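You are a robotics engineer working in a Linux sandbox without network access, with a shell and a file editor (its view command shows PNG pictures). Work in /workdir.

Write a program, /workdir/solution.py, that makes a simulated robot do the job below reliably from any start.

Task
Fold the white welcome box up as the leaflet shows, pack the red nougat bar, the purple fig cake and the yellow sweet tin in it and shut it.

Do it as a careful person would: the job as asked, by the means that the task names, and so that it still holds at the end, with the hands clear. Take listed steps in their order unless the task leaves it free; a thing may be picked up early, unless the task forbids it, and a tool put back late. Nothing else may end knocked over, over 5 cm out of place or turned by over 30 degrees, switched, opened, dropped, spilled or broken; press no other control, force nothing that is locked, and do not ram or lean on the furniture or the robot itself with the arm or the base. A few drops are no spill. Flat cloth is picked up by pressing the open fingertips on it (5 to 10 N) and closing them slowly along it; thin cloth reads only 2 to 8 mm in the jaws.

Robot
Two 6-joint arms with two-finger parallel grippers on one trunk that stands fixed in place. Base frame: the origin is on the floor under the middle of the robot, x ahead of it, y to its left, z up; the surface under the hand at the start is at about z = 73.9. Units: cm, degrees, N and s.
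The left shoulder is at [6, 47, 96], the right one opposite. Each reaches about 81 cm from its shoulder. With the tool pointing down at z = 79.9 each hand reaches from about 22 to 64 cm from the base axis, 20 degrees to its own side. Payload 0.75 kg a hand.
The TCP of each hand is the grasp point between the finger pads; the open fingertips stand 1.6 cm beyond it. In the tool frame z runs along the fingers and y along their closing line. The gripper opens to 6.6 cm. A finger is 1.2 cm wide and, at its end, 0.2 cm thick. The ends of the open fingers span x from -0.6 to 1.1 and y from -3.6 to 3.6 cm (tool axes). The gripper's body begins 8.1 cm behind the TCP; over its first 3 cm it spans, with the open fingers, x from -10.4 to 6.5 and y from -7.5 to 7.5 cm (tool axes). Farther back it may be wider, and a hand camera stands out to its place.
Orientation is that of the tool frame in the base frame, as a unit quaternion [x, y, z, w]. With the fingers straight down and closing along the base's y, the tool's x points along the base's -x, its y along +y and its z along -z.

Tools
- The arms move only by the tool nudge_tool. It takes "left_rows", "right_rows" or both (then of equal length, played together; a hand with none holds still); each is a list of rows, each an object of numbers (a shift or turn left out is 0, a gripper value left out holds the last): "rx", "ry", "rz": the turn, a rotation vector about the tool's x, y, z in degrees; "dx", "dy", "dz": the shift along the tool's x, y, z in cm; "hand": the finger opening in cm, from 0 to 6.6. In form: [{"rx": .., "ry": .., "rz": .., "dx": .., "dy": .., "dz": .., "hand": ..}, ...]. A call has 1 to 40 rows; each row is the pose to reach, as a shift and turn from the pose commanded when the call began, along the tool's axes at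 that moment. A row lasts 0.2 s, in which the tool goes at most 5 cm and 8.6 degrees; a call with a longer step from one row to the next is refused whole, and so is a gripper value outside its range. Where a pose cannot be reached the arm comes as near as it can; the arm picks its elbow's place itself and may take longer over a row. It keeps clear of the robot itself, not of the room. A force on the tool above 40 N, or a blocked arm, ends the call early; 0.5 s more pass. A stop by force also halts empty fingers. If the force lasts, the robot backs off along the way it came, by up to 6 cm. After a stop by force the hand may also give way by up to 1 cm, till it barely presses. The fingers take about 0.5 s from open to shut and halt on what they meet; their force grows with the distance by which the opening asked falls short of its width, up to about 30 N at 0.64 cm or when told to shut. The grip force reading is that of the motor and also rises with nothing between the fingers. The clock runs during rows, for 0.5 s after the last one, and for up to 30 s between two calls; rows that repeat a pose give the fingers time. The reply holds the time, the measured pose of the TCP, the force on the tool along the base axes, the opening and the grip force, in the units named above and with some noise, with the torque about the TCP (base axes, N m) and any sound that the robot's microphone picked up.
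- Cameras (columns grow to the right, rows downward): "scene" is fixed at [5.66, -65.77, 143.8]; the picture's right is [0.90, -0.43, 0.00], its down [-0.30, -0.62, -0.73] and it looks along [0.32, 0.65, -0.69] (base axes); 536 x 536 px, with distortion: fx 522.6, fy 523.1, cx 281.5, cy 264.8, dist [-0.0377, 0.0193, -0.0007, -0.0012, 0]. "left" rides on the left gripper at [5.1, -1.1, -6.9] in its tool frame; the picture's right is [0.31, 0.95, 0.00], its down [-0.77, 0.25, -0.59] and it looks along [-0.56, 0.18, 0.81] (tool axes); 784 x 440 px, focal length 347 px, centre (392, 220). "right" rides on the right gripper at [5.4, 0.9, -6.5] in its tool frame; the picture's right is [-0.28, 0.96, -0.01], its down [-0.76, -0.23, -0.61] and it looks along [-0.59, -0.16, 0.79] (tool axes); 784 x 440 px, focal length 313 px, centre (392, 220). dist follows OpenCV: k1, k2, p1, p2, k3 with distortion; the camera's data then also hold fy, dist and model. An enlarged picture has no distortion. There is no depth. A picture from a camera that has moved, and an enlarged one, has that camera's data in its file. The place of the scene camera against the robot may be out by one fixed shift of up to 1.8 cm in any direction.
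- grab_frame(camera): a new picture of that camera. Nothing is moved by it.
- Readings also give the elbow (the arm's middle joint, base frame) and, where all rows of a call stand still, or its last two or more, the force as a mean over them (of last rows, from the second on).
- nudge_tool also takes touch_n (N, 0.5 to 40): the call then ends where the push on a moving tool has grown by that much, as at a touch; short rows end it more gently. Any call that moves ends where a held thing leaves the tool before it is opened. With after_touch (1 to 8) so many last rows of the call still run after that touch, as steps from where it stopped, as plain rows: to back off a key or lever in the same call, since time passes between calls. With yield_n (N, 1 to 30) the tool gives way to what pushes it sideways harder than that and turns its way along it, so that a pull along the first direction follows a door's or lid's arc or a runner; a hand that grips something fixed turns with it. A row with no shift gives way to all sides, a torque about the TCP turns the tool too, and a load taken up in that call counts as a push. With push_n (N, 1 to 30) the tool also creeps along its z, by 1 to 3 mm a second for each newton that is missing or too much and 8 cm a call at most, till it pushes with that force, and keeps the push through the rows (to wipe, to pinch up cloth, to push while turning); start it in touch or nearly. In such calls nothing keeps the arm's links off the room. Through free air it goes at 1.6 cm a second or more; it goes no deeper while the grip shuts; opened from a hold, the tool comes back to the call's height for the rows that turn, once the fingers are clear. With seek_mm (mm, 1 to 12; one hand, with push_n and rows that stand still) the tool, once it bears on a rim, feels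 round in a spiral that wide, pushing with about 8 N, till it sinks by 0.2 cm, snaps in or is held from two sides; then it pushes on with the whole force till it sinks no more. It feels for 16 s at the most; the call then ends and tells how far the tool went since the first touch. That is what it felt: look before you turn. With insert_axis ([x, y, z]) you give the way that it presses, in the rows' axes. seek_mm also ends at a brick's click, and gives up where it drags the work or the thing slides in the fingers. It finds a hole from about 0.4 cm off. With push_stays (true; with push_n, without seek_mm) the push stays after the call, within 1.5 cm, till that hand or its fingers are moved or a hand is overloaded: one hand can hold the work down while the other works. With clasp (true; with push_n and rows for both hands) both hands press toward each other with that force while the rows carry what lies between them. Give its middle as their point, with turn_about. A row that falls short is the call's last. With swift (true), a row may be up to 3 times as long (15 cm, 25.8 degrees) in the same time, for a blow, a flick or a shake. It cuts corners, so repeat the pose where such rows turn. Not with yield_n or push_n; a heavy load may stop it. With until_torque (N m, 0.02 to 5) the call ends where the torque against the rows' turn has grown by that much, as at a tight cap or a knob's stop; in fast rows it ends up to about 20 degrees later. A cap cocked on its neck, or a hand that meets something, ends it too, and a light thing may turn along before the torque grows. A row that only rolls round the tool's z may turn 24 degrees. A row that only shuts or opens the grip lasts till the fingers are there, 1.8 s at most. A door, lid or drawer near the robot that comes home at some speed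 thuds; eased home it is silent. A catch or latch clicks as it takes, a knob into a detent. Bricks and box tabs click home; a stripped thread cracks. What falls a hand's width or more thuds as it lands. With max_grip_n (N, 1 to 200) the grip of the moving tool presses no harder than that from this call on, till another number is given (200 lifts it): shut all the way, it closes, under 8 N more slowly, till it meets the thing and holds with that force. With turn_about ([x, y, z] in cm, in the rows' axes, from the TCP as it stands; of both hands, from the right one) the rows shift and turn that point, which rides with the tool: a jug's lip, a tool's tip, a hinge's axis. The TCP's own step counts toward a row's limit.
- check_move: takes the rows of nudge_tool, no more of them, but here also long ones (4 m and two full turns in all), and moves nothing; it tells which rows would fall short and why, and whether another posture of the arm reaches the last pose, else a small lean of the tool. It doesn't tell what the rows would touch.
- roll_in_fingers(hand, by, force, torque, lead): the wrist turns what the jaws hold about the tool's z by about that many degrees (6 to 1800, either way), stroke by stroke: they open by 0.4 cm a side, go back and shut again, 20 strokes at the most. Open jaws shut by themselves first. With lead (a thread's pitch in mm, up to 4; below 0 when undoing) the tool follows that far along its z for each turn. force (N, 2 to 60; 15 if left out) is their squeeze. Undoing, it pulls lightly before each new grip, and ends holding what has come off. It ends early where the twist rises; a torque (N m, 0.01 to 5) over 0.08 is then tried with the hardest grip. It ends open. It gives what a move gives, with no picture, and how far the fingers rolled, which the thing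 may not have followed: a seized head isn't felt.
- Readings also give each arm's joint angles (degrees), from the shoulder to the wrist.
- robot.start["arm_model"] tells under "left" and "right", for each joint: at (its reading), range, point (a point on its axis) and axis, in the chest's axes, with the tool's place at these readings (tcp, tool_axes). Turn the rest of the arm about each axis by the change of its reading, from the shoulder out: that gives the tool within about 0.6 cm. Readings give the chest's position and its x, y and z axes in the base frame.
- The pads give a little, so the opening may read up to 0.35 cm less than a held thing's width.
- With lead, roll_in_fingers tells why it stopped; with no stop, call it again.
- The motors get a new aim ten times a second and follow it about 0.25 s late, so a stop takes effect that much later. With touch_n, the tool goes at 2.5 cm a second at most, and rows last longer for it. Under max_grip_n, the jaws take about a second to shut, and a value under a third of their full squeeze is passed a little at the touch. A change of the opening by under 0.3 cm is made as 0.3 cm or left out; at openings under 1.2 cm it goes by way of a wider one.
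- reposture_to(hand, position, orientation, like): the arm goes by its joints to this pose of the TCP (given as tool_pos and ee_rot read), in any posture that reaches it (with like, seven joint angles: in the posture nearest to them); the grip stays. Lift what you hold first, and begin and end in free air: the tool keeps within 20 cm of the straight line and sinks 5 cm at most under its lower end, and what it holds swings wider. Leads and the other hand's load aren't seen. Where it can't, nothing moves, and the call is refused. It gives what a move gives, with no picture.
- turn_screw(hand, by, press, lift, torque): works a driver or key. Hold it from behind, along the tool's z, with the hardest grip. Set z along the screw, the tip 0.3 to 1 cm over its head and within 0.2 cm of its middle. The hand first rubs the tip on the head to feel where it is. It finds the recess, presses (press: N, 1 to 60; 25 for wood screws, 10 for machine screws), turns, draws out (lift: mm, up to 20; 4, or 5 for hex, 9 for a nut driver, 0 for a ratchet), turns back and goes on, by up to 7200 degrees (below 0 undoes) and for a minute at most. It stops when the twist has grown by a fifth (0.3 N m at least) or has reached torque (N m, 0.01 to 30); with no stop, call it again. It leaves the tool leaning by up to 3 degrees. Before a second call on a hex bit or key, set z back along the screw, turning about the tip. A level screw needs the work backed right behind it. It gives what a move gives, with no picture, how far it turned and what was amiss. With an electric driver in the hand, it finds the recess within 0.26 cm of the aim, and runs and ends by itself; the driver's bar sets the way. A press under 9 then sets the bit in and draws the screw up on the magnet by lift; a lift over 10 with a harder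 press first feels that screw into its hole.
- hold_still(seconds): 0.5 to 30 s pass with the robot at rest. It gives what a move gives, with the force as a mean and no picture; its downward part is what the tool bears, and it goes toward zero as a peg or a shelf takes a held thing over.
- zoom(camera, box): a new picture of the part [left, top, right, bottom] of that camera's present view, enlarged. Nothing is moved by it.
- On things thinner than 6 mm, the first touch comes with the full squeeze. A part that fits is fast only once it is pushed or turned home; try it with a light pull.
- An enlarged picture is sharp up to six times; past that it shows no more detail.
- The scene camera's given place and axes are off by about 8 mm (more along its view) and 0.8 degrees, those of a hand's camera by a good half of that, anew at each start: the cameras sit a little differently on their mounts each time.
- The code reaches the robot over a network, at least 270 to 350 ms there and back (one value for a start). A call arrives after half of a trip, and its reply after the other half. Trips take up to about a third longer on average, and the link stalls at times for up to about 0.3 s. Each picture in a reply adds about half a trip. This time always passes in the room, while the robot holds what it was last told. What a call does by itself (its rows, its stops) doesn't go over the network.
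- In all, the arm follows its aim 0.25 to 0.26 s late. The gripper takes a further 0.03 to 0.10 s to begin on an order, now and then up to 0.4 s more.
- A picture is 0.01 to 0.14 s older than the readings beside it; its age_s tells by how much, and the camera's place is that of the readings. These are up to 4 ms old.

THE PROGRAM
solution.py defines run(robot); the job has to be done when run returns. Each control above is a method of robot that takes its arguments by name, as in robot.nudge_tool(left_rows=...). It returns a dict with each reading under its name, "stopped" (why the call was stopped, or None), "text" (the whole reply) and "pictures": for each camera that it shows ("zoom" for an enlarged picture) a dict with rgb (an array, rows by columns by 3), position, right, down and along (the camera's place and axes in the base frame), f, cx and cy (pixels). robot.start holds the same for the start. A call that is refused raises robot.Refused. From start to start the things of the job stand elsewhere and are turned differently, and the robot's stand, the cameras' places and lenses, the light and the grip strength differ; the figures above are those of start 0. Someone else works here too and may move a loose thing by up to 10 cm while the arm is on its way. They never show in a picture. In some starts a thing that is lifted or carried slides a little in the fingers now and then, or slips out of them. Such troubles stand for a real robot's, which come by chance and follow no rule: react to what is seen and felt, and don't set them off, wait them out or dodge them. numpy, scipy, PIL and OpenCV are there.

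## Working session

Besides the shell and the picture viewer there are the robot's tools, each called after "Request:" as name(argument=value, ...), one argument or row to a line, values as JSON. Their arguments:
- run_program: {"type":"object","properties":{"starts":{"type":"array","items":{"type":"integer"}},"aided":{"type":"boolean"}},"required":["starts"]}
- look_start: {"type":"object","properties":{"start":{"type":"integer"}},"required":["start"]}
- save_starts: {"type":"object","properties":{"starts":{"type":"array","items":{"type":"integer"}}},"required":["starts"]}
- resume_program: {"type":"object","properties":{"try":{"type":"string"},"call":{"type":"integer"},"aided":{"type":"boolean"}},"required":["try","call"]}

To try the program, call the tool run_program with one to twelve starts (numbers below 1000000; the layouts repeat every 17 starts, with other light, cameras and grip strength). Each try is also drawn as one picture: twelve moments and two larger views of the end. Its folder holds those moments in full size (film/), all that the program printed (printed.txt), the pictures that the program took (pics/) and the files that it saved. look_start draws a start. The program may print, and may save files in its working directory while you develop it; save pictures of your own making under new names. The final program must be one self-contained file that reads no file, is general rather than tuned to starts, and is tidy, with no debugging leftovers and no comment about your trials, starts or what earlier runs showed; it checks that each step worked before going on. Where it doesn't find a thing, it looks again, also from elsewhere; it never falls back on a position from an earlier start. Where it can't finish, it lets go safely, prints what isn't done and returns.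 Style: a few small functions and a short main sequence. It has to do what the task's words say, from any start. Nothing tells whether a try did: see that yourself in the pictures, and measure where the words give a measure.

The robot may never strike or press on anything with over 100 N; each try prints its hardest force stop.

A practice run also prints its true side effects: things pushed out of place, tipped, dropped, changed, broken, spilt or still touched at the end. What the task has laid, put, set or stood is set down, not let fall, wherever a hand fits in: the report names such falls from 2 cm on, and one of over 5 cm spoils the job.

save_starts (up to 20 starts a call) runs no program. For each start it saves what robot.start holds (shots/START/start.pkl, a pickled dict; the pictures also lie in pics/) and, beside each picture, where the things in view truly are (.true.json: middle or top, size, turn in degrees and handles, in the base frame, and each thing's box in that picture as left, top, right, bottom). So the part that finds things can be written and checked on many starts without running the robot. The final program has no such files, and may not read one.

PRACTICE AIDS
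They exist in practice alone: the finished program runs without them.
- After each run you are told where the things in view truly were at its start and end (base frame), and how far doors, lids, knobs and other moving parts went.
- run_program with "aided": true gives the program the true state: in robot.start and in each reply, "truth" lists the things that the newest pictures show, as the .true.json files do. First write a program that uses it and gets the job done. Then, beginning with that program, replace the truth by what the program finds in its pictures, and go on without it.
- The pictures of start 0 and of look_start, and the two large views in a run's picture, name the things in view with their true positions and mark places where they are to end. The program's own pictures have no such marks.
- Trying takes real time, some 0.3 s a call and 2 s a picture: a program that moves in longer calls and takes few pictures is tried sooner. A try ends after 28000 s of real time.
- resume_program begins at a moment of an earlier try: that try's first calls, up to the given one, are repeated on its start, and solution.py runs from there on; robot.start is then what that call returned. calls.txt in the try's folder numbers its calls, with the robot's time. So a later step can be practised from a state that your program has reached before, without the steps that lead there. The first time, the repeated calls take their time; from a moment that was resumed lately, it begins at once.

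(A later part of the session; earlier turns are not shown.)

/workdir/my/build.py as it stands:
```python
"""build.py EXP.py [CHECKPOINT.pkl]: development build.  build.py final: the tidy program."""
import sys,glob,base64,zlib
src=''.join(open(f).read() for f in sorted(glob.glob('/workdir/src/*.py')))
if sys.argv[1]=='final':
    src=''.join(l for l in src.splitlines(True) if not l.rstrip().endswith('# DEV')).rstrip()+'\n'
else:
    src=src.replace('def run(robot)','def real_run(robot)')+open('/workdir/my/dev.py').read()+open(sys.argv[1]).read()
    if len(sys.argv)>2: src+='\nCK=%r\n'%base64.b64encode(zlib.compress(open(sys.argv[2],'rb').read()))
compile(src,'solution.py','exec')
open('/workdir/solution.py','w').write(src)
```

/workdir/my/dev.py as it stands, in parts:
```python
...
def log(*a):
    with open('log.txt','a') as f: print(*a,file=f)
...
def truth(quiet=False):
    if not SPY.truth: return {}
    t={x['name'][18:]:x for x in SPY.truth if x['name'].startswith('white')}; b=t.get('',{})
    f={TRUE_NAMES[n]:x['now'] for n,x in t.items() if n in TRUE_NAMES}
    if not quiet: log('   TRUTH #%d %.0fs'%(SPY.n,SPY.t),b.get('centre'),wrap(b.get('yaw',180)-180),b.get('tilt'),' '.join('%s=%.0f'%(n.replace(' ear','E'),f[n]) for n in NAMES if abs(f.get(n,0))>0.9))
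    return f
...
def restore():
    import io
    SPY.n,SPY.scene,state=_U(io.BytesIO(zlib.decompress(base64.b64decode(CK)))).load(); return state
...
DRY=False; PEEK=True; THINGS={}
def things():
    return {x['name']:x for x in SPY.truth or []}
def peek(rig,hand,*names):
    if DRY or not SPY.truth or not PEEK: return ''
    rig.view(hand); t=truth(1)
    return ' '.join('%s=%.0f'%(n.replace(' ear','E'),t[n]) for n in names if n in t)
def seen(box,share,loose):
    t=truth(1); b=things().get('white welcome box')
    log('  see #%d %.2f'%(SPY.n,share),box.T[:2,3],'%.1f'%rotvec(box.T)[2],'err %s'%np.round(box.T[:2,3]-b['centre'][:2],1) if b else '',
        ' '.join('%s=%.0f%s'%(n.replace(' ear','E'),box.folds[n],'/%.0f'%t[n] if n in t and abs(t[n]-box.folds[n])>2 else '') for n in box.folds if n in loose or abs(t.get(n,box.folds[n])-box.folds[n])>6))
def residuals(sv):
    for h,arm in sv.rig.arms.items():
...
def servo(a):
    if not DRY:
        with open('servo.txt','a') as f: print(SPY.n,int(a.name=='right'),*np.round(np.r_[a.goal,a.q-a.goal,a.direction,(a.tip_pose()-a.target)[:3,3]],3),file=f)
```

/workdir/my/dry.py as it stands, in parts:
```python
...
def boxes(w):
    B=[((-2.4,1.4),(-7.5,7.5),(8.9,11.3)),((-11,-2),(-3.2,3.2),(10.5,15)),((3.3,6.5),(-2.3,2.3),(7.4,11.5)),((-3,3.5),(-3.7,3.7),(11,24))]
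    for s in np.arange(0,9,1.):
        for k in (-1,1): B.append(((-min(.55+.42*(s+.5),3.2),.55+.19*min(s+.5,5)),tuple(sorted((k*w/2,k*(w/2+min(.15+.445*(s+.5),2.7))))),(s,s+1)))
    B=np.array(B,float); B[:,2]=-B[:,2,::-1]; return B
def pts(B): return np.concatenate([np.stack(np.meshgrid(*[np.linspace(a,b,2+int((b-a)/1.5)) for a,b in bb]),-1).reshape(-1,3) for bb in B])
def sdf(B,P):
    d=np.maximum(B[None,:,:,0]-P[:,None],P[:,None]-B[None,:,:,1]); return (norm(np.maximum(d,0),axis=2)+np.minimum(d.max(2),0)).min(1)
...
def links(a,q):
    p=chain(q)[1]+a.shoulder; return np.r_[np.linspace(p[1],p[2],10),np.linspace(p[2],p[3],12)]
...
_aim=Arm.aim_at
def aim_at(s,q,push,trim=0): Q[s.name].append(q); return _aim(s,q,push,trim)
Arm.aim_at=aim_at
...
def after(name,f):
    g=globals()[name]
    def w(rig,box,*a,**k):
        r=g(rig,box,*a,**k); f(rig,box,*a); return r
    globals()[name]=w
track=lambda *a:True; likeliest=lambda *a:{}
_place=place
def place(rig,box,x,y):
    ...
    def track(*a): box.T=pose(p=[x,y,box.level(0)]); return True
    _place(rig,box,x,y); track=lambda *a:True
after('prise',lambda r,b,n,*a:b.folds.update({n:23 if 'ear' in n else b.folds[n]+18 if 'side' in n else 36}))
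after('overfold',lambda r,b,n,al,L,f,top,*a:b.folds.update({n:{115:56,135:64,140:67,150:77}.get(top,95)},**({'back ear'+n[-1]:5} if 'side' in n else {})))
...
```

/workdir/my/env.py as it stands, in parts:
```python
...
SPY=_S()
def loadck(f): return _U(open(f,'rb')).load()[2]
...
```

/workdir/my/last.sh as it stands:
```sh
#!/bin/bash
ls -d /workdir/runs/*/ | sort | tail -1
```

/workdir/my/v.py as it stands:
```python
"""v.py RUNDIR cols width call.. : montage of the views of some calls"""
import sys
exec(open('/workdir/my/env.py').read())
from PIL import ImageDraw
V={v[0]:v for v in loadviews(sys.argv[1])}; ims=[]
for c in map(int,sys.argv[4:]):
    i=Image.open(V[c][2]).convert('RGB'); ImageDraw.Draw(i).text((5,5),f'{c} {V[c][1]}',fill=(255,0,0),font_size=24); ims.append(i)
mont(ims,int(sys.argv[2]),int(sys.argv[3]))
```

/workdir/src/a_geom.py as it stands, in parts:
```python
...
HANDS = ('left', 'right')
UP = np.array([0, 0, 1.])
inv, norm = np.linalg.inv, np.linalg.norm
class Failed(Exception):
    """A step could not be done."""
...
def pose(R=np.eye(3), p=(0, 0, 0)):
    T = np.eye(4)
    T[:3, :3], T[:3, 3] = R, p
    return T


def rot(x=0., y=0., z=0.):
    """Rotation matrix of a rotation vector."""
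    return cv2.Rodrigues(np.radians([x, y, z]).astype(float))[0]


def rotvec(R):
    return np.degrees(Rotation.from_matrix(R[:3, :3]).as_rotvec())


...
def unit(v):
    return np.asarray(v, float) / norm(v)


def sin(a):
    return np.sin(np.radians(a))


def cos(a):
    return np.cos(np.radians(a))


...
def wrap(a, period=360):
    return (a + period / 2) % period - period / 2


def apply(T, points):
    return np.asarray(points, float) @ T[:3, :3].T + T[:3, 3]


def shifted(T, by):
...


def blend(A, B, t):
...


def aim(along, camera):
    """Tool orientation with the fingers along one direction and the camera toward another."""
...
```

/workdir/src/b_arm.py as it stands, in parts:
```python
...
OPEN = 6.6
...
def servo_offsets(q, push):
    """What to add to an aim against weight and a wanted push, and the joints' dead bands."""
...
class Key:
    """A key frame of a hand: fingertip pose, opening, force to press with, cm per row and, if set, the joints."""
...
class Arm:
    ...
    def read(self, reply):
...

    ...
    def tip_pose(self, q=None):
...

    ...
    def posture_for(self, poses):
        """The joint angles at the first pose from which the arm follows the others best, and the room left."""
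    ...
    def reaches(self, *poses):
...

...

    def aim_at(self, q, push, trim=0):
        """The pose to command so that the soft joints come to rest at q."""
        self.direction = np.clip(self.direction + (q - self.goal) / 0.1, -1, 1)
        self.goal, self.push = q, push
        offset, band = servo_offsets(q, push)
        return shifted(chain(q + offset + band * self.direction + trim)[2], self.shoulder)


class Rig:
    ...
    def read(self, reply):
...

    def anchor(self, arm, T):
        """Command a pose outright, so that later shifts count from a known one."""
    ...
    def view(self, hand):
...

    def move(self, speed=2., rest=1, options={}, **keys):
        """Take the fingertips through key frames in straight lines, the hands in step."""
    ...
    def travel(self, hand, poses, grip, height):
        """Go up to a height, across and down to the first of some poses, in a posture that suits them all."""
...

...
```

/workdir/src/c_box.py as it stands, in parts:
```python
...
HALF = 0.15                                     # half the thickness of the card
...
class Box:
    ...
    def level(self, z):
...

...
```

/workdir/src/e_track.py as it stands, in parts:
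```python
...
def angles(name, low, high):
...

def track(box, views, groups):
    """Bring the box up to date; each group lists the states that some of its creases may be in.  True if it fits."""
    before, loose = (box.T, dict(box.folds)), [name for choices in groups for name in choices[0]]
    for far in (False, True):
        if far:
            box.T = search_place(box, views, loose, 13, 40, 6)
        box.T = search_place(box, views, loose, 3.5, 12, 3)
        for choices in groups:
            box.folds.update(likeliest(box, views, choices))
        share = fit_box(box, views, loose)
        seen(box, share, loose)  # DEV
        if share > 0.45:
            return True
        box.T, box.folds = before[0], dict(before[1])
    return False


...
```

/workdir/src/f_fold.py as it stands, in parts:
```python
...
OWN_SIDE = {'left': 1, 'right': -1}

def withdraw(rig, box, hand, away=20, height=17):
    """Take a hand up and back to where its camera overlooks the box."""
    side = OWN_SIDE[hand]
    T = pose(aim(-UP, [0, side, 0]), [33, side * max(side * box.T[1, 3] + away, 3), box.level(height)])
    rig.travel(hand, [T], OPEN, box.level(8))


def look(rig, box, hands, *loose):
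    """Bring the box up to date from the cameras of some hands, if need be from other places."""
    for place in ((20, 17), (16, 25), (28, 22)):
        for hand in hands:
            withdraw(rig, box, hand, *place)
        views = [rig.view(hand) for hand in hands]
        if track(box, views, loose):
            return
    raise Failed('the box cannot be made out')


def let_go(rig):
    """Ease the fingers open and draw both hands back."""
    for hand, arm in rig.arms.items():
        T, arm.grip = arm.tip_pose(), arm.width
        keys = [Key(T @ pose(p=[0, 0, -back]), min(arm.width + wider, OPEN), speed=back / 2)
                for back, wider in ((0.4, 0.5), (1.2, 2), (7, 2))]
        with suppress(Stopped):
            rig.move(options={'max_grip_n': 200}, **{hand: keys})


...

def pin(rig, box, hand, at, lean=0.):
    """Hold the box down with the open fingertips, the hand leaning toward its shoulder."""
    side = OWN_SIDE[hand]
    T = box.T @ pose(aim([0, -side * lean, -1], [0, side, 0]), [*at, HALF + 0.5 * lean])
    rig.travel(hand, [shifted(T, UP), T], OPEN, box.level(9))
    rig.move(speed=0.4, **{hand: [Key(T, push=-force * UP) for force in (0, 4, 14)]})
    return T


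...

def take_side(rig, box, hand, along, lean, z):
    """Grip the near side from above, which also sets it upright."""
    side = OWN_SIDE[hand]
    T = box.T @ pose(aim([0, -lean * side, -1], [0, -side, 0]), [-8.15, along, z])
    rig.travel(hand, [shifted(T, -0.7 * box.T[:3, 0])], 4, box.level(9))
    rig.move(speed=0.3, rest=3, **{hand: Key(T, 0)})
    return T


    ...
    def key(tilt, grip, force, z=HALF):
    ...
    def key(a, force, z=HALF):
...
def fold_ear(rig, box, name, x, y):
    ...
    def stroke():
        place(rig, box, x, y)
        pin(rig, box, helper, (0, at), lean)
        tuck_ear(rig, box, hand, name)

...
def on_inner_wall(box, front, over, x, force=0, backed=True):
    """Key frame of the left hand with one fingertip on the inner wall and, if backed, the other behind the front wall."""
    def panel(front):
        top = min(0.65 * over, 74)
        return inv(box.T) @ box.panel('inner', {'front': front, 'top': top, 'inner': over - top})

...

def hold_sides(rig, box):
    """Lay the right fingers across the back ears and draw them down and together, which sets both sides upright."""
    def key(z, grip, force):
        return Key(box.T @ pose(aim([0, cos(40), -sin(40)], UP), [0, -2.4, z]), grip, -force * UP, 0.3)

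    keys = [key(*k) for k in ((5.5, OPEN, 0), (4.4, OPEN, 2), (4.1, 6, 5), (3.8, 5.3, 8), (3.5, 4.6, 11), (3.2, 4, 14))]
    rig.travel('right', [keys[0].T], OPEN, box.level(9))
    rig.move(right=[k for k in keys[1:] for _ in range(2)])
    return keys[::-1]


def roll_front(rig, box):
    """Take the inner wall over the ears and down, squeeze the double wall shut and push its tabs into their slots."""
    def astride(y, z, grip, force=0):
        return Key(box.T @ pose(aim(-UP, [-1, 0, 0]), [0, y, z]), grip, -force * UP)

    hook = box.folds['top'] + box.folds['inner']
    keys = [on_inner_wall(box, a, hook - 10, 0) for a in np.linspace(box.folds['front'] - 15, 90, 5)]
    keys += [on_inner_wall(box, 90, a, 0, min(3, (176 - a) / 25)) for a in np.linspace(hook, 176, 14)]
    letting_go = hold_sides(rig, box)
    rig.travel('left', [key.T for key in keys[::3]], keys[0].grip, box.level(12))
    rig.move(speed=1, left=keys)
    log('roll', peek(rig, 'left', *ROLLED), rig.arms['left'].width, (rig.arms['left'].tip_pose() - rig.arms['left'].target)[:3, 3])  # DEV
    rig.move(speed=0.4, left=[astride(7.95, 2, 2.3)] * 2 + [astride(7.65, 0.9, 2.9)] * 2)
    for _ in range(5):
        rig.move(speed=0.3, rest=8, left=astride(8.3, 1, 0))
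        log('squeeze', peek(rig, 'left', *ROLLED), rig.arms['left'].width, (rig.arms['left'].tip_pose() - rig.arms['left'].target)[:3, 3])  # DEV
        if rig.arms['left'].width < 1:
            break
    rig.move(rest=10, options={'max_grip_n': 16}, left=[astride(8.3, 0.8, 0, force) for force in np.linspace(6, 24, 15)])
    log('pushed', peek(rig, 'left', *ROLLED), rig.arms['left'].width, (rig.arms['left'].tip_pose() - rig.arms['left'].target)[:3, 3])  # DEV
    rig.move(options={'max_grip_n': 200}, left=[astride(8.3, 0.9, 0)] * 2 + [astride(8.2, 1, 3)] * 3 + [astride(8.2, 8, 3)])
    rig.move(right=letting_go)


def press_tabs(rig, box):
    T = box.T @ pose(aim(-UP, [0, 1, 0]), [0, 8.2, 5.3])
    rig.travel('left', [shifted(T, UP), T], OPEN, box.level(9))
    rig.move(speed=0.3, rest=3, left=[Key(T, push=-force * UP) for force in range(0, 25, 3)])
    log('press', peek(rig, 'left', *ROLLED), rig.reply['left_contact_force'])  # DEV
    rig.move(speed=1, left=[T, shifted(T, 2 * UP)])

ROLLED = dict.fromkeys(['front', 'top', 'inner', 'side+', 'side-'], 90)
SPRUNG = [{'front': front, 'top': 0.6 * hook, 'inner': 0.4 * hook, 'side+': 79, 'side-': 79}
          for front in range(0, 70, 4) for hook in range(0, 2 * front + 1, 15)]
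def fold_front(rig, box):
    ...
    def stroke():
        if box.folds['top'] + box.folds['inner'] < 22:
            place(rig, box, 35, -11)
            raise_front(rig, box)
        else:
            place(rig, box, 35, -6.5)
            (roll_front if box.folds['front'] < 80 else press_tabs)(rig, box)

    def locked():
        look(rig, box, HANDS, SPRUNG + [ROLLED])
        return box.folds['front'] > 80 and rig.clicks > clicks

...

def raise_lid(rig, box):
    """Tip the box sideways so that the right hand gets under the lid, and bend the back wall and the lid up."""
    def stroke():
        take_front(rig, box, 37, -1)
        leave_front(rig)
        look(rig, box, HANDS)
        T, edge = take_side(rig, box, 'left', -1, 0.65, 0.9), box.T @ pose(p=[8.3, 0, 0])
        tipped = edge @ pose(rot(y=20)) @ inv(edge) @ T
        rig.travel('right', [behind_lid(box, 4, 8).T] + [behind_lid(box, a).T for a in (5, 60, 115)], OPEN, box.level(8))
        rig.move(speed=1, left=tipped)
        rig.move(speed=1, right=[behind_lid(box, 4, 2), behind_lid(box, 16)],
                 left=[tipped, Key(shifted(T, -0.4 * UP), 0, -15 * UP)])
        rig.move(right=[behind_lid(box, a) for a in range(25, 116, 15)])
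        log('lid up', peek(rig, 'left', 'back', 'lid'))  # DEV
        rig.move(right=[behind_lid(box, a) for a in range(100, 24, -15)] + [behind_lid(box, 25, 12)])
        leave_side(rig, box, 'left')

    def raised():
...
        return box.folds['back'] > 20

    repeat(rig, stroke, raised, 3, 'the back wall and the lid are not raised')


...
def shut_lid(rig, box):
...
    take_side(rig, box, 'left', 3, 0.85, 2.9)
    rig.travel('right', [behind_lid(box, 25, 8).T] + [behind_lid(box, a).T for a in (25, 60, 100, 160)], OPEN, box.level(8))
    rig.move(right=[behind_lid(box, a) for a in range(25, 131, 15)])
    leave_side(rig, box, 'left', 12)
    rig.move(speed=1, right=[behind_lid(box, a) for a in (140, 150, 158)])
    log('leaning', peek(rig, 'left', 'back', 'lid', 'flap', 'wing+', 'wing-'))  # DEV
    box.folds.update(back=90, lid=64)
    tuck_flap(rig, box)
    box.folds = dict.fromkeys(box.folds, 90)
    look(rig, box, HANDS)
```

View /workdir/my/m.png

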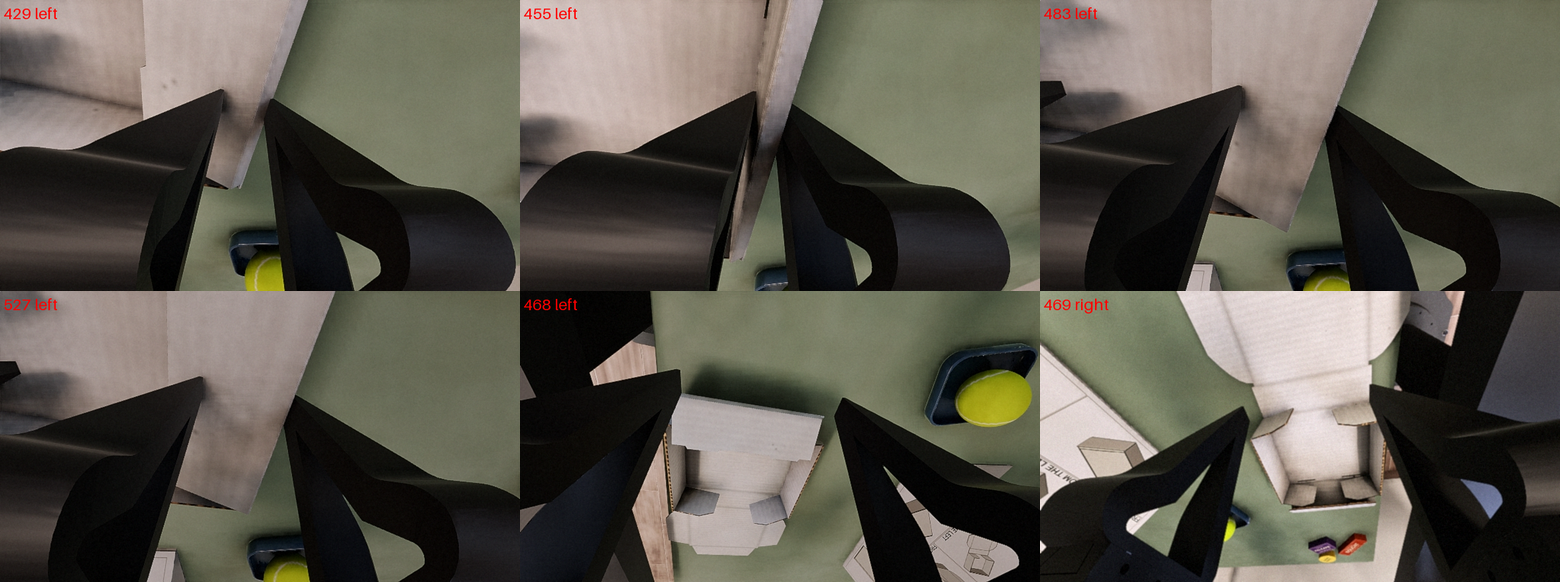

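```bash
cd /workdir && cat >> my/dev.py <<'E'
def rejoin(robot,rig,n,hands=HANDS):
    """take up the arms' state after a resume at call n"""
    SPY.n=n; rig.read(robot.start)
    for h in hands:
        a=rig.arms[h]; a.grip=a.width; rig.anchor(a,a.aim_at(a.q,np.zeros(3)))
def st(rig,box,tag='',names=('front','top','inner','side+','side-','front ear+','front ear-','back ear+','back ear-'),hand='left'):
    if DRY: return
    o=[]
    for h,a in rig.arms.items(): o+=[h[0],(inv(box.T)@(a.tip_pose()-a.target))[:3,3],np.round(rig.reply[h+'_contact_force']).astype(int),a.width]
    p=peek(rig,hand,*names); b=things().get('white welcome box',{})
    log(tag,p,b.get('centre'),wrap(b.get('yaw',180)-180),*o)
E
cat > my/e6.py <<'E'
def main(robot):
    rig,box=restore(); rejoin(robot,rig,457,['left']); box.T=pose(rot(z=-.3),[35.11,-6.37,box.level(0)]); rig.arms['left'].grip=0
    def astride(y, z, grip, force=0):
        return Key(box.T @ pose(aim(-UP, [-1, 0, 0]), [0, y, z]), grip, -force * UP)
    rig.move(rest=4, options={'max_grip_n': 7}, left=astride(8.1,1,0)); st(rig,box,'light')
    for f in (8,14,20,26):
        rig.move(rest=6,left=astride(8.1,.9,0,f)); st(rig,box,f)
E
python3 my/build.py my/e6.py runs/067_start1/ck_2.pkl
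cat > my/sv.py <<'E'
import sys
exec(open('/workdir/my/env.py').read())
for d in sys.argv[1:]:
    D=np.loadtxt(d+'/servo.txt')
    for h in (0,1):
        A=D[D[:,1]==h]; q,e,dr,tip=A[:,2:8],A[:,8:14],A[:,14:20],A[:,20:23]
        ok=norm(tip,axis=1)<1.5; q,e,dr,tip=q[ok],e[ok],dr[ok],tip[ok]
        S=np.array([servo_offsets(k,np.zeros(3)) for k in q]); print(d[-7:],'lr'[h],len(q),'tip mean',tip.mean(0),'sd',tip.std(0))
        o=''
        for j in range(6):
            X=np.c_[np.ones(len(q)),S[:,0,j],S[:,1,j]*dr[:,j]]; c=np.linalg.lstsq(X,e[:,j],rcond=None)[0]
            o+='  j%d %.2f±%.2f %s %.2f'%(j,e[:,j].mean(),e[:,j].std(),c,(e[:,j]-X@c).std())+('\n' if j==2 else '')
        print(o)
E
python3 my/sv.py runs/067_start*
```

```text
_start1 l 65 tip mean [ 0.01 -0.02 -0.04] sd [0.08 0.07 0.06]
  j0 -0.00±0.13 [-0.    0.   -1.47] 0.12  j1 0.04±0.13 [ 0.06 -0.   -0.04] 0.13  j2 0.01±0.20 [0.11 0.22 0.  ] 0.20
  j3 -0.05±0.21 [-0.06 -0.34  0.53] 0.20  j4 -0.08±0.18 [-0.08  0.18 -0.15] 0.18  j5 -0.01±0.20 [ 0.01  0.   -0.96] 0.19
_start1 r 96 tip mean [ 0.02  0.   -0.02] sd [0.07 0.08 0.06]
  j0 0.04±0.16 [ 0.05  0.   -3.65] 0.12  j1 0.09±0.15 [-0.07 -0.26 -0.23] 0.11  j2 -0.06±0.15 [ 0.4   1.1  -0.04] 0.13
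  j3 -0.08±0.20 [-0.08  0.35  0.26] 0.19  j4 0.04±0.17 [ 0.04 -0.57  0.15] 0.17  j5 0.13±0.24 [ 0.12  0.   -0.26] 0.24
_start5 l 77 tip mean [ 0.03  0.01 -0.03] sd [0.12 0.1  0.09]
  j0 0.01±0.16 [ 0.    0.   -2.08] 0.15  j1 0.07±0.20 [ 0.03 -0.05 -0.01] 0.20  j2 -0.06±0.32 [0.05 0.27 0.16] 0.31
  j3 0.06±0.29 [ 0.06  0.1  -0.05] 0.29  j4 0.01±0.22 [ 0.01  0.42 -0.35] 0.22  j5 -0.08±0.36 [-0.05  0.   -2.7 ] 0.34
_start5 r 118 tip mean [-0.02  0.02 -0.01] sd [0.1  0.12 0.09]
  j0 0.05±0.19 [ 0.06  0.   -3.  ] 0.17  j1 0.05±0.17 [ 0.05  0.   -0.03] 0.17  j2 -0.03±0.24 [0.24 0.71 0.24] 0.22
  j3 0.06±0.30 [ 0.24 -3.81  0.9 ] 0.27  j4 0.05±0.22 [0.06 0.9  0.25] 0.21  j5 -0.03±0.41 [-0.04  0.   -1.66] 0.40
_start8 l 33 tip mean [0.02 0.04 0.01] sd [0.05 0.07 0.05]
  j0 0.03±0.11 [ 0.04  0.   -1.12] 0.10  j1 0.03±0.15 [-0.   -0.08 -0.08] 0.15  j2 -0.07±0.20 [0.78 1.79 0.08] 0.17
  j3 0.03±0.11 [-0.   -0.52  0.08] 0.10  j4 0.10±0.16 [ 0.12 -0.35  0.07] 0.16  j5 -0.01±0.19 [ 0.    0.   -2.44] 0.14
_start8 r 18 tip mean [ 0.01  0.05 -0.02] sd [0.09 0.06 0.07]
  j0 0.05±0.10 [ 0.04  0.   -1.6 ] 0.09  j1 0.10±0.19 [ 0.08 -0.09 -0.24] 0.15  j2 -0.09±0.23 [ 0.68  1.53 -0.33] 0.21
  j3 0.05±0.16 [ 0.16 -2.93  0.94] 0.11  j4 0.02±0.26 [ 0.02 -0.37 -0.57] 0.24  j5 0.03±0.21 [ 0.03  0.   -1.31] 0.20
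```

Request:
resume_program(
  try="067_start1",
  call=457,
  aided=true,
)

```text
start 1: the program ran to its end; ended at 1101 s after 11 calls; force stops 1, the hardest at 40 N; side effects: gift is still touched; gift front is still touched; gift inner is still touched; gift right back ear is still touched; gift left back ear is still touched; gift figs was dropped, not set down; picture: runs/068_start1/film.png
truly, at the start (base frame, cm): white welcome box middle [40.7, -24.0, 74.0], turned 162.0 degrees; red nougat bar middle [38.0, 25.9, 74.8], turned -131.0 degrees; white welcome box inside top [40.7, -24.1, 74.1], turned 162.0 degrees; purple fig cake middle [44.0, 9.7, 74.8], turned 175.0 degrees; yellow sweet tin middle [32.3, 7.5, 74.8], turned 10.0 degrees; white welcome box right front ear middle [33.9, -10.0, 74.0], turned to -0.0 degrees (shut 90.0, open 0.0); white welcome box right side middle [30.5, -20.8, 74.0], turned to -0.0 degrees (shut 90.0, open 0.0); white welcome box inner wall middle [45.8, -7.8, 74.0], turned to -0.0 degrees (shut 90.0, open 0.0); white welcome box wall top middle [45.0, -10.5, 74.0], turned to -0.0 degrees (shut 90.0, open 0.0); white welcome box front wall middle [44.1, -13.3, 74.0], turned to -0.0 degrees (shut 90.0, open 0.0); white welcome box right back ear middle [27.1, -31.4, 74.0], turned to 0.0 degrees (shut 90.0, open 0.0); white welcome box back wall middle [37.3, -34.7, 74.0], turned to -0.0 degrees (shut 90.0, open 0.0); tennis ball middle [60.6, 10.1, 77.5], turned 108.0 degrees; white welcome box left side middle [50.9, -27.2, 74.0], turned to -0.0 degrees (shut 90.0, open 0.0); blue trinket dish middle [60.6, 10.1, 74.8], turned -72.0 degrees; white welcome box left front ear middle [54.3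, -16.5, 74.0], turned to -0.0 degrees (shut 90.0, open 0.0)
truly, at the end (base frame, cm): white welcome box middle [34.7, -7.2, 74.0], turned 179.0 degrees; red nougat bar middle [30.7, 31.6, 74.8], turned -120.0 degrees; white welcome box inside top [34.7, -7.3, 74.1], turned 179.0 degrees; purple fig cake middle [39.1, 30.4, 74.8], turned -150.0 degrees; yellow sweet tin middle [38.7, 38.8, 74.8], turned 57.0 degrees; white welcome box front wall middle [34.9, 1.5, 76.5], turned to 90.5 degrees (shut 90.0, open 0.0); white welcome box inner wall middle [34.9, 0.8, 76.9], turned to 118.6 degrees (shut 90.0, open 0.0); white welcome box wall top middle [34.9, 1.1, 79.2], turned to 60.9 degrees (shut 90.0, open 0.0); white welcome box right front ear middle [29.7, 1.2, 76.4], turned to 90.0 degrees (shut 90.0, open 0.0); white welcome box left front ear middle [40.2, 1.1, 76.6], turned to 90.0 degrees (shut 90.0, open 0.0); white welcome box left back ear middle [39.9, -15.7, 76.6], turned to 88.5 degrees (shut 90.0, open 0.0); white welcome box right back ear middle [29.4, -15.2, 76.4], turned to 93.5 degrees (shut 90.0, open 0.0); white welcome box back wall middle [34.5, -18.4, 74.0], turned to 0.0 degrees (shut 90.0, open 0.0); white welcome box left side middle [42.9, -7.3, 76.5], turned to 88.9 degrees (shut 90.0, open 0.0); white welcome box right side middle [26.7, -7.0, 76.5], turned to 91.8 degrees (shut 90.0, open 0.0); white welcome box lid middle [34.4, -29.1, 74.0], turned to -0.0 degrees (shut 90.0, open 0.0)
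truly, parts that move: white welcome box right front ear turns from 90 (shut) to 0 (open) degrees: -0 at the start, -18.8 to 160.9 on the way, 90 at the end; white welcome box right side turns from 90 (shut) to 0 (open) degrees: -0 at the start, -0.2 to 145.8 on the way, 91.8 at the end; white welcome box inner wall turns from 90 (shut) to 0 (open) degrees: -0 at the start, -0 to 120.9 on the way, 118.6 at the end; white welcome box wall top turns from 90 (shut) to 0 (open) degrees: -0 at the start, -0 to 61 on the way, 60.9 at the end; white welcome box front wall turns from 90 (shut) to 0 (open) degrees: -0 at the start, -0 to 90.8 on the way, 90.5 at the end; white welcome box right back ear turns from 90 (shut) to 0 (open) degrees: 0 at the start, -20.3 to 159.1 on the way, 93.5 at the end; white welcome box back wall turns from 90 (shut) to 0 (open) degrees: -0 at the start, -0.8 to 3.6 on the way, 0 at the end; white welcome box left side turns from 90 (shut) to 0 (open) degrees: -0 at the start, -0.2 to 140.9 on the way, 88.9 at the end
```

```bash
cd /workdir && cat $(my/last.sh)/log.txt | cut -c1-220
```

```text
light front=90 top=60 inner=120 side+=88 side-=92 frontE+=90 frontE-=90 backE+=91 backE-=95 [34.8, -7.3, 74.0] -1.0 l [-0.18 -0.24  0.06] [-7 11  4] 0.86 r [  2.28  20.14 -13.8 ] [-2 -2 17] 3.91
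8 front=90 top=60 inner=119 side+=89 side-=92 frontE+=90 frontE-=90 backE+=91 backE-=95 [34.8, -7.3, 74.0] -1.0 l [-0.17 -0.24  0.15] [-2  2  9] 0.86 r [  2.29  20.13 -13.81] [-3 -1 17] 3.89
14 front=90 top=61 inner=119 side+=89 side-=92 frontE+=90 frontE-=90 backE+=91 backE-=95 [34.8, -7.3, 74.0] -1.0 l [-0.17 -0.24  0.14] [-1  1 10] 0.86 r [  2.29  20.12 -13.82] [-3 -2 16] 3.89
20 front=90 top=61 inner=119 side+=89 side-=92 frontE+=90 frontE-=90 backE+=90 backE-=94 [34.8, -7.2, 74.0] -1.0 l [-0.32 -0.18 -0.46] [ 2 -4 10] 0.9 r [  2.31  20.11 -13.83] [-2 -1 16] 3.91
26 front=90 top=61 inner=119 side+=89 side-=92 frontE+=90 frontE-=90 backE+=88 backE-=94 [34.7, -7.2, 74.0] -1.0 l [-0.45 -0.18 -0.75] [ 2 -7 16] 0.9 r [  2.33  20.1  -13.84] [-2  0 16] 3.93
```

```bash
cd /workdir && grep -e take -e gripped -e '!!' runs/067_start1/log.txt | head -12 | cut -c1-200; python3 my/v.py runs/067_start5 3 520 481 546 547 580 581 607
```

```text
take red nougat bar [38.02 26.42] [-0.17  0.09 -0.28] -> [30.5 32. ]
gripped 3.72 6.5 [-0.28  0.22 -0.19]
take purple fig cake [44.28 10.25] [-0.41  0.06 -0.41] -> [39. 31.]
gripped 4.68 4.9 [-0.07  0.14 -0.25]
   !! 56 stopped in row 7 (left hand): the held thing left the tool; the commanded pose is now the measured one
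take purple fig cake [44.26 10.33] [-0.43  0.01 -0.38] -> [39. 31.]
gripped 4.68 5.9 [ 0.11  0.15 -0.18]
take yellow sweet tin [32.53  8.08] [-0.19  0.03 -0.26] -> [38.5 39.5]
gripped 5.31 4.0 [-0.03 -0.05 -0.15]
   !! 308 stopped in row 20 (right hand): the held thing left the tool; the commanded pose is now the measured one
   !! 430 stopped in row 7 (left hand): the force on the tool passed its limit at 40 N (the readings are from after the stop); the commanded pose is now the measured one
   !! STOPPED 
```

View /workdir/my/m.png

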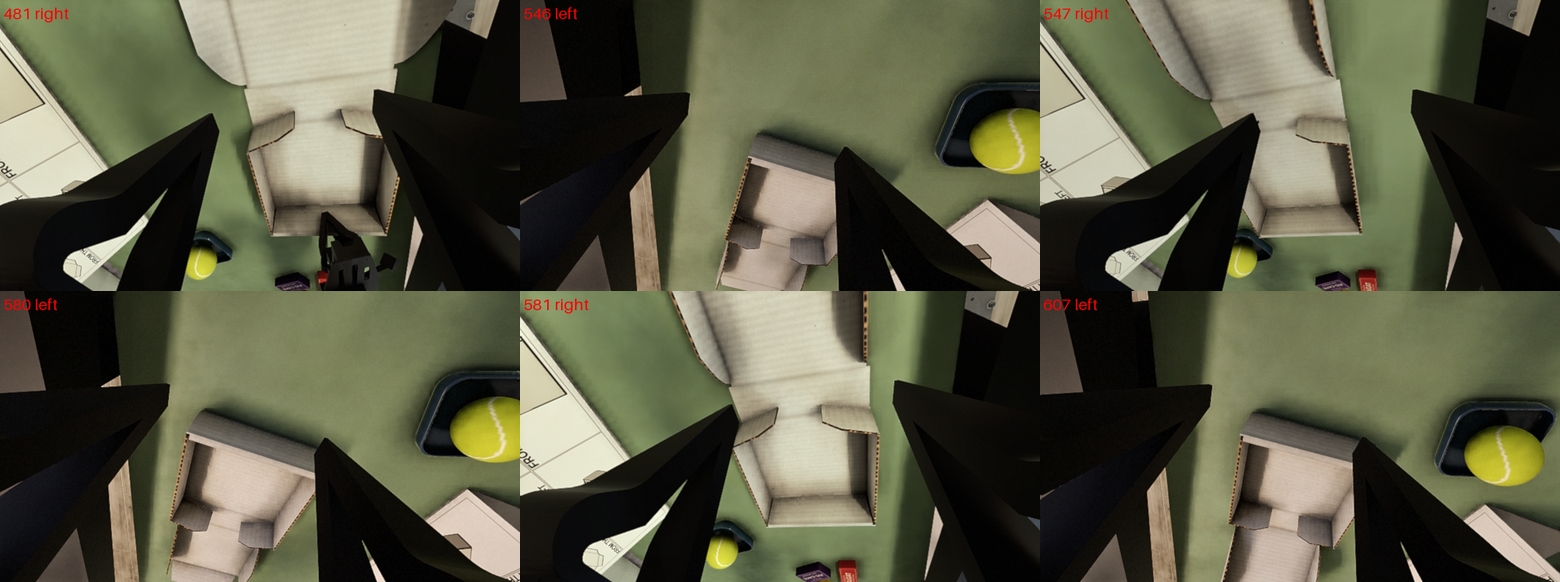

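```bash
cd /workdir
cat > my/t1.py <<'E'
src=open('/workdir/my/dry.py').read(); exec(src[:src.index('Q={h')])
rig,box=loadck('runs/067_start1/ck_2.pkl'); box.T=pose(p=[35,-6.5,74]); box.folds.update(ROLLED)
L,R=rig.arms.values()
def body(a,T,w):
    q,room=a.posture_for([T]); B=boxes(w); return T,B,apply(T,pts(B)),links(a,q),a.room(q),q
for lx in (3,5):
  T1,B1,P1,L1,r1,q1=body(L,box.T@pose(aim(-UP,[-1,0,0]),[lx,8.3,1]),.8); print('left',lx,r1)
  res=[]
  for dx in (0,.2,.4):
    for dy in (0,.2,.4,.6,.8):
      for c in range(0,360,30):
        T2,B2,P2,L2,r2,q2=body(R,box.T@pose(aim([dx,dy,-1],[cos(c),sin(c),0]),[-6,8.2,5.3]),0)
        hands=min(sdf(B1,apply(inv(T1),P2)).min(),sdf(B2,apply(inv(T2),P1)).min(),sdf(B1,apply(inv(T1),L2)).min()-3.3,sdf(B2,apply(inv(T2),L1)).min()-3.3,norm(L1[:,None]-L2,axis=2).min()-6.6)
        plat=np.maximum(P2[:,0]-16.8,P2[:,2]-87).min()
        if r2>8 and hands>1.2 and plat>1.5: res.append((round(np.hypot(dx,dy),2),dx,dy,c,round(hands,1),round(plat,1),round(r2),np.round(q2[3:]).tolist()))
  for r in sorted(res)[:14]: print(*r)
E
python3 my/t1.py
```

```text
left 3 15.484741767546645
0.89 0.4 0.8 90 1.6 1.6 15 [-160.0, 1.0, -58.0]
0.89 0.4 0.8 180 1.2 2.6 12 [-163.0, 1.0, -133.0]
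left 5 12.549581507550435
0.2 0.2 0 60 2.0 2.1 11 [164.0, -63.0, 11.0]
0.2 0.2 0 90 1.9 2.6 13 [-16.0, 63.0, 162.0]
0.2 0.2 0 120 1.7 2.9 26 [-16.0, 63.0, 132.0]
0.2 0.2 0 270 1.9 2.6 26 [-15.0, 63.0, -18.0]
0.2 0.2 0 300 2.1 2.1 26 [-15.0, 63.0, -48.0]
0.28 0.2 0.2 90 1.8 2.6 16 [-12.0, 45.0, 159.0]
0.28 0.2 0.2 120 1.7 3.0 33 [-12.0, 45.0, 129.0]
0.28 0.2 0.2 270 1.8 2.6 32 [-11.0, 45.0, -22.0]
0.28 0.2 0.2 300 2.2 2.3 32 [-11.0, 45.0, -51.0]
0.45 0.2 0.4 90 1.7 2.7 24 [-5.0, 29.0, 151.0]
0.45 0.2 0.4 120 1.7 3.3 37 [-5.0, 29.0, 121.0]
0.45 0.2 0.4 150 1.6 3.4 37 [-5.0, 29.0, 93.0]
0.45 0.2 0.4 270 1.7 2.6 36 [-4.0, 29.0, -29.0]
0.45 0.2 0.4 300 2.3 2.7 37 [-4.0, 29.0, -60.0]
```

```bash
cd /workdir && python3 - <<'E'
import re
p='src/f_fold.py'; s=open(p).read()
def swap(s,a,b,new):
    i=s.index(a); j=s.index(b,i); return s[:i]+new+s[j:]
s=swap(s,'def withdraw','def let_go','''def withdraw(rig, box, hand, away=20, height=17):
    """Take a hand up and back to where its camera overlooks the box."""
    side, (x, y) = OWN_SIDE[hand], box.T[:2, 3]
    if hand == 'right' and box.folds['front'] > 80 and box.folds['lid'] < 80:
        away += 14                              # the lid is next
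    T = pose(aim(-UP, [0, side, 0]), [min(x, 36 - 3 * side), side * max(side * y + away, 3), box.level(height)])
    rig.travel(hand, [T], OPEN, box.level(8))


def look(rig, box, hands, *loose):
    """Bring the box up to date from the cameras of some hands, if need be from other places."""
    for place in ((20, 17), (16, 25), (28, 22)):
        for hand in hands:
            withdraw(rig, box, hand, *place)
        if track(box, [rig.view(hand) for hand in hands], loose):
            return
    raise Failed('the box cannot be made out')


''')
s=swap(s,'def pin(','def take_side','''def pinning(box, hand, y, lean=0., toward=0.):
    """Pose of a hand with its open fingertips on the box's middle line, leaning toward its shoulder."""
    way = unit([-toward, OWN_SIDE[hand], 0])
    return pose(aim(-UP - lean * way, way), apply(box.T, [0, y, HALF + 0.5 * lean]))


def pin(rig, hand, T, force=14):
    """Hold the box down at a pose; returns that pose at the height where the fingertips met the card."""
    rig.travel(hand, [shifted(T, UP), T], OPEN, T[2, 3] + 9)
    rig.move(speed=0.4, **{hand: [Key(T, push=-f * UP) for f in (0, 4, force)]})
    return shifted(T, (rig.arms[hand].tip_pose() - T)[2, 3] * UP)


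def feel_card(rig, box, hand):
    """Press on the card to learn how far the fingertips truly stand out."""
    arm, T = rig.arms[hand], pinning(box, hand, 10 * OWN_SIDE[hand])
    pin(rig, hand, T)
    for _ in range(3):
        log('~feel', hand, round(arm.tip_pose()[2, 3] - T[2, 3], 2))  # DEV
        arm.tip[2] += arm.tip_pose()[2, 3] - T[2, 3]
        rig.move(speed=0.4, **{hand: Key(T, push=-14 * UP)})
    rig.move(speed=0.5, **{hand: [T, shifted(T, UP)]})


def slide(rig, box, pins, way):
    """Drag the box under the fingertips of one hand or both through some poses."""
    force, keys = 18 - 4.5 * len(pins), {}
    for hand, T in pins.items():
        T = pin(rig, hand, T, force)
        points = [apply(B @ inv(box.T), T[:3, 3]) for B in [box.T] + way]
        keys[hand] = [Key(pose(T[:3, :3], p), push=force * (0.32 * unit(b - a) - UP))
                      for a, b in zip(points, points[1:]) for p in (a, b)]
    rig.move(speed=1, **keys)
    rig.move(**{hand: [shifted(rig.arms[hand].tip_pose(), z * UP) for z in (0, 1)] for hand in pins})
    log('~drag', list(pins), way[-1][:2, 3])  # DEV
    box.T = way[-1]
    look(rig, box, list(pins))


def place(rig, box, x, y):
    """Slide the box to a place; as long as its front lies flat, a second hand also turns it square."""
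    goal = pose(p=[x, y, box.level(0)])
    for _ in range(6):
        off, askew = (goal - box.T)[:3, 3], norm(rotvec(box.T)) > 4 and box.folds['front'] < 10
        if abs(off[0]) < 1 and abs(off[1]) < 2 and not askew:
            return
        helpers = [pinning(box, 'left', 16, lean, 0.4) for lean in (0.35, 0.6)]
        helpers = [T for T in helpers if askew and rig.arms['left'].reaches(T, shifted(T, 9 * UP))]
        if helpers:
            slide(rig, box, {'right': pinning(box, 'right', -16), 'left': helpers[0]},
                  [blend(box.T, shifted(goal, [0, 3, 0]), t / 4) for t in range(1, 5)] + [goal])
        else:
            slide(rig, box, {'right': pinning(box, 'right', -4)}, [shifted(box.T, off * (0.4 if askew else 1))])
    raise Failed('the box cannot be slid into place')


''')
s=s.replace("pin(rig, box, helper, (0, at), lean)","pin(rig, helper, pinning(box, helper, at, lean))")
s=s.replace("top = min(0.65 * over, 74)","top = min(0.8 * over, 84)")
s=swap(s,'def hold_sides','ROLLED = dict','''def hold_sides(rig, box):
    """Lay the right fingers across the back ears and draw them down and together, which sets both sides upright."""
    y = -2.6 - 2 * cos(box.folds['back ear+']) - 2 * cos(box.folds['back ear-'])
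    keys = [Key(box.T @ pose(aim([0, cos(40), -sin(40)], UP), [0, y + t * (-2.1 - y), 4.4 - 1.2 * t]),
                OPEN - 2.6 * t, -(2 + 14 * t) * UP) for t in np.linspace(0, 1, 10)]
    rig.travel('right', [shifted(keys[0].T, UP)], OPEN, box.level(9))
    rig.move(speed=0.3, right=keys)
    return keys[::-2]


def straighten_back_ears(rig, box):
    start, end = (box.T @ pose(aim([0, 0.2, -1], UP), [0, y, 1.3]) for y in (-13, -8.6))
    rig.travel('right', [start, end], OPEN, box.level(7))
    rig.move(speed=1, right=[end, end, start])


def press_tabs(rig, box):
    T = box.T @ pose(aim([0.25, 0.1, -1], [-0.3, 1, 0]), [-6, 8.2, 5.4])
    rig.travel('right', [shifted(T, UP), T], 0, box.level(7))
    rig.move(speed=0.3, rest=3, right=[Key(T, push=-force * UP) for force in range(0, 27, 2)])
    st(rig, box, 'press')  # DEV
    rig.move(speed=1, right=[Key(T, push=-12 * UP), T, shifted(T, UP)])


def roll_front(rig, box):
    """Take the inner wall over the ears and down, squeeze the double wall shut and press its tabs into their slots."""
    def over(a):                                # the front wall must not bear on the ears while the inner one passes them
        return np.interp(a, [45, 80, 125, 165], [89, 85, 85, 90]), a, 5, min(3, (176 - a) / 25)

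    def astride(y, z, grip):
        return Key(box.T @ pose(aim(-UP, [-1, 0, 0]), [5, y, z]), grip)

    hook = box.folds['top'] + box.folds['inner']
    keys = [on_inner_wall(box, a, hook - 5, 5) for a in np.linspace(box.folds['front'] - 15, over(hook)[0], 5)]
    keys += [on_inner_wall(box, *over(a)) for a in np.linspace(hook, 176, 20)]
    letting_go = hold_sides(rig, box)
    rig.travel('left', [key.T for key in keys[::3]], keys[0].grip, box.level(12))
    for i in range(0, 21, 3): rig.move(speed=1, left=keys[:3]); keys = keys[3:]; st(rig, box, 'roll')  # DEV
    rig.move(speed=1, left=keys)
    st(rig, box, 'rolled')  # DEV
    rig.move(speed=0.4, left=[astride(7.95, 2, 2.3)] * 2 + [astride(7.65, 0.9, 2.9)] * 2)
    for _ in range(5):
        rig.move(speed=0.3, rest=8, left=astride(8.3, 1.1, 0))
        st(rig, box, 'squeeze')  # DEV
        if rig.arms['left'].width < 1:
            break
    rig.move(options={'max_grip_n': 8}, left=astride(8.3, 0.9, 0))
    rig.move(right=letting_go)
    press_tabs(rig, box)
    straighten_back_ears(rig, box)
    rig.move(options={'max_grip_n': 200}, left=[astride(8.2, 1, 3)] * 3 + [astride(8.2, 8, 3)])


''')
s=s.replace("place(rig, box, 35, -6.5)","place(rig, box, 35, -4)")
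s=s.replace("look(rig, box, HANDS, SPRUNG + [ROLLED])","look(rig, box, HANDS, SPRUNG + [ROLLED], angles('back ear+', 60, 100), angles('back ear-', 60, 100))")
s=s.replace("look(rig, box, ['left'], angles('back', 0, 60))","look(rig, box, HANDS, RAISED)").replace("look(rig, box, ['left'], angles('back', 15, 60))","look(rig, box, HANDS, RAISED)")
s=s.replace('''def raise_lid(''','''RAISED = [{'back': back, 'lid': lid} for back in range(0, 60, 5) for lid in range(0, 60, 5)]


def raise_lid(''')
open(p,'w').write(s)
p='src/b_arm.py'; s=open(p).read()
s=s.replace("push, trim=0)","push)").replace(" + trim)",")"); open(p,'w').write(s)
p='src/e_track.py'; s=open(p).read()
s=s.replace("share > 0.45","share > 0.36"); open(p,'w').write(s)
p='my/dry.py'; s=open(p).read()
s=s.replace(",trim=0)",")").replace(",trim)",")")
s=swap(s,'_place=place',"after('prise'",'')
open(p,'w').write(s)
p='my/dev.py'; s=open(p).read()
s=s.replace("def seen(box,share,loose):\n    t=truth(1); b=things().get('white welcome box')\n","""def seen(box,share,loose):
    t=truth(1); b=things().get('white welcome box'); f=sys._getframe(1).f_locals
    if not f['far']:
        with open('tracks.pkl','ab') as o: pickle.dump((SPY.n,len(f['views']),f['before'],f['groups'],t,b),o)
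""")
open(p,'w').write(s)
E
python3 my/dry.py 1 5 | awk '!s[$0]++' | grep -v 'body=.*inner'; grep -n "np.median" src/e_track.py | cut -c1-80
```

```text
-- fold the sides up 6
fold_sides>fold_side>prise r 16 table=1.7 body=1.7floor 
fold_sides>fold_side>prise r 15 table=1.7 body=1.7floor 
fold_sides>fold_side>prise>travel r 11 leaf=2.0 
fold_sides>fold_side>prise r 7 leaf=1.4 
fold_sides>fold_side>prise r 24 table=2.0 leaf=1.7 body=2.0floor 
fold_sides>fold_side>prise r 22 table=2.0 body=2.0floor 
fold_sides>fold_side>prise>travel r 11 leaf=2.1 
fold_sides>fold_side>prise r 21 table=2.0 leaf=1.8 body=2.0floor 
fold_sides>fold_side>prise r 19 table=2.0 body=2.0floor 
fold_sides>fold_side>overfold>travel r 13 fing=0.5side+ 
fold_sides>fold_side>overfold r 21 table=1.7 body=1.7floor 
fold_sides>fold_side>overfold r 19 table=1.7 body=1.7floor 
fold_sides>fold_side>overfold r 21 table=2.2 body=2.2floor 
fold_sides>fold_side>overfold r 18 table=2.1 body=2.2floor 
fold_sides>fold_side>prise r 16 table=2.0 body=2.0back 
fold_sides>fold_side>prise r 15 table=2.0 body=2.0back 
fold_sides>fold_side>prise r 16 table=2.0 body=2.0floor 
fold_sides>fold_side>prise r 15 table=2.0 body=2.0floor 
fold_sides>fold_side>overfold>travel r 13 fing=0.5side- 
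fold_sides>fold_side>overfold r 21 table=2.2 body=1.0side+ 
fold_sides>fold_side>overfold r 18 table=2.1 body=1.0side+ right room=8 [ 41.  62.  55.  33.  99. -53.] 
-- fold the ears in 215
fold_ears>fold_ear>tuck_ear>travel r 20 plat=2.1 fing=0.2side- 
fold_ears>fold_ear>tuck_ear>travel l 20 plat=2.1 fing=0.2side- 
fold_ears>fold_ear>place>slide r 9 body=2.2back ear- 
fold_ears>fold_ear>tuck_ear>travel r 20 leaf=1.6 fing=0.2side+ right room=7 [  30.   37.   91.   24.   51. -168.] 
fold_ears>fold_ear>tuck_ear r 26  right room=7 [  30.   35.   94.   25.   50. -168.] 
fold_ears>fold_ear>tuck_ear>travel l 20 ball=0.2 leaf=1.6 fing=0.2side+ 
fold_ears>fold_ear>tuck_ear l 26 ball=0.3 
fold_ears>fold_ear>tuck_ear l 15 ball=1.6 
-- roll the front wall over 333
fold_front>raise_front>travel l 23 table=1.6 
fold_front>raise_front>take_side>travel r 33 plat=1.8 
fold_front>raise_front>take_side r 6 plat=2.1 
fold_front>raise_front lr 13 table=1.5 
fold_front>raise_front>leave_side r 6 plat=1.8 
fold_front>place>slide>look>withdraw>travel r 11 hands=1.6 
fold_front>roll_front>hold_sides r 14 table=1.5 body=1.5lid 
fold_front>roll_front r 6 table=1.5 body=1.5lid 
fold_front>roll_front>press_tabs>travel r 15 hands=-1.5 
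fold_front>roll_front>press_tabs r 20 hands=2.0 plat=2.1 
fold_front>roll_front>press_tabs r 4 hands=2.0 plat=2.1 
fold_front>roll_front>straighten_back_ears>travel r 11 hands=0.7 
-- fold the wings and the flap in 469
crease_lid>crease_lid_panel>take_front>travel l 20 body=2.1top 
crease_lid>crease_lid_panel>take_front l 10 body=2.1top 
crease_lid>crease_lid_panel>prise>travel r 11 leaf=1.0 fing=0.5wing+ 
crease_lid>crease_lid_panel>prise l 4 body=2.1top 
crease_lid>crease_lid_panel>prise r 5 leaf=1.3 
crease_lid>crease_lid_panel>prise rl 12 body=2.1top 
crease_lid>crease_lid_panel>prise r 25 table=1.7 plat=1.4 body=1.7lid 
crease_lid>crease_lid_panel>prise r 22 table=1.7 plat=1.4 body=1.7lid 
crease_lid>crease_lid_panel>overfold>travel r 11 fing=0.5wing+ 
crease_lid>crease_lid_panel>overfold r 23 table=1.8 body=1.9lid 
crease_lid>crease_lid_panel>overfold r 22 table=1.8 body=1.9lid 
crease_lid>crease_lid_panel>overfold>travel r 10 fing=0.5wing+ 
crease_lid>crease_lid_panel>leave_front l 7 body=2.1top 
crease_lid>crease_lid_panel>take_front l 15 body=2.1top 
crease_lid>crease_lid_panel>prise>travel r 11 fing=0.5wing- 
crease_lid>crease_lid_panel>prise rl 13 body=2.1top 
crease_lid>crease_lid_panel>prise r 16 table=1.7 leaf=0.8 body=1.3wing+ 
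crease_lid>crease_lid_panel>prise r 15 table=1.7 leaf=0.8 body=1.1wing+ 
crease_lid>crease_lid_panel>overfold>travel r 10 fing=0.5wing- 
crease_lid>crease_lid_panel>overfold r 20 table=1.8 leaf=1.3 body=0.1wing+ 
crease_lid>crease_lid_panel>overfold r 27 body=0.8wing+ 
crease_lid>crease_lid_panel>overfold r 23 body=0.8wing+ 
crease_lid>crease_lid_panel>take_front l 11 body=2.1top 
crease_lid>crease_lid_panel>prise>travel r 20 fing=0.5flap 
crease_lid>crease_lid_panel>prise r 16 table=1.6 body=0.8wing- 
crease_lid>crease_lid_panel>prise r 15 table=1.6 body=0.8wing- 
crease_lid>crease_lid_panel>overfold>travel r 19 fing=0.5flap 
crease_lid>crease_lid_panel>overfold r 19 body=1.6wing- 
crease_lid>crease_lid_panel>overfold r 17 body=1.6wing- 
-- raise the back wall and the lid 693
raise_lid>take_front>travel l 20 body=2.1top 
raise_lid>take_front l 11 body=2.1top 
raise_lid>leave_front l 7 body=2.1top 
raise_lid>take_side>travel l 34 body=1.6front fing=0.5floor 
raise_lid>take_side l 6 body=1.6front 
raise_lid>travel r 33 table=0.9 
raise_lid rl 14 table=0.5 body=1.3front 
raise_lid>leave_side l 6 body=1.3front 
time [758.7999999999998]
108:        own, ground = (np.median(view.tint[k], 0) for k in (seeds & (away ==
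146:            bare |= shown & (abs(colour - np.median(colour[shown & middle], 
```

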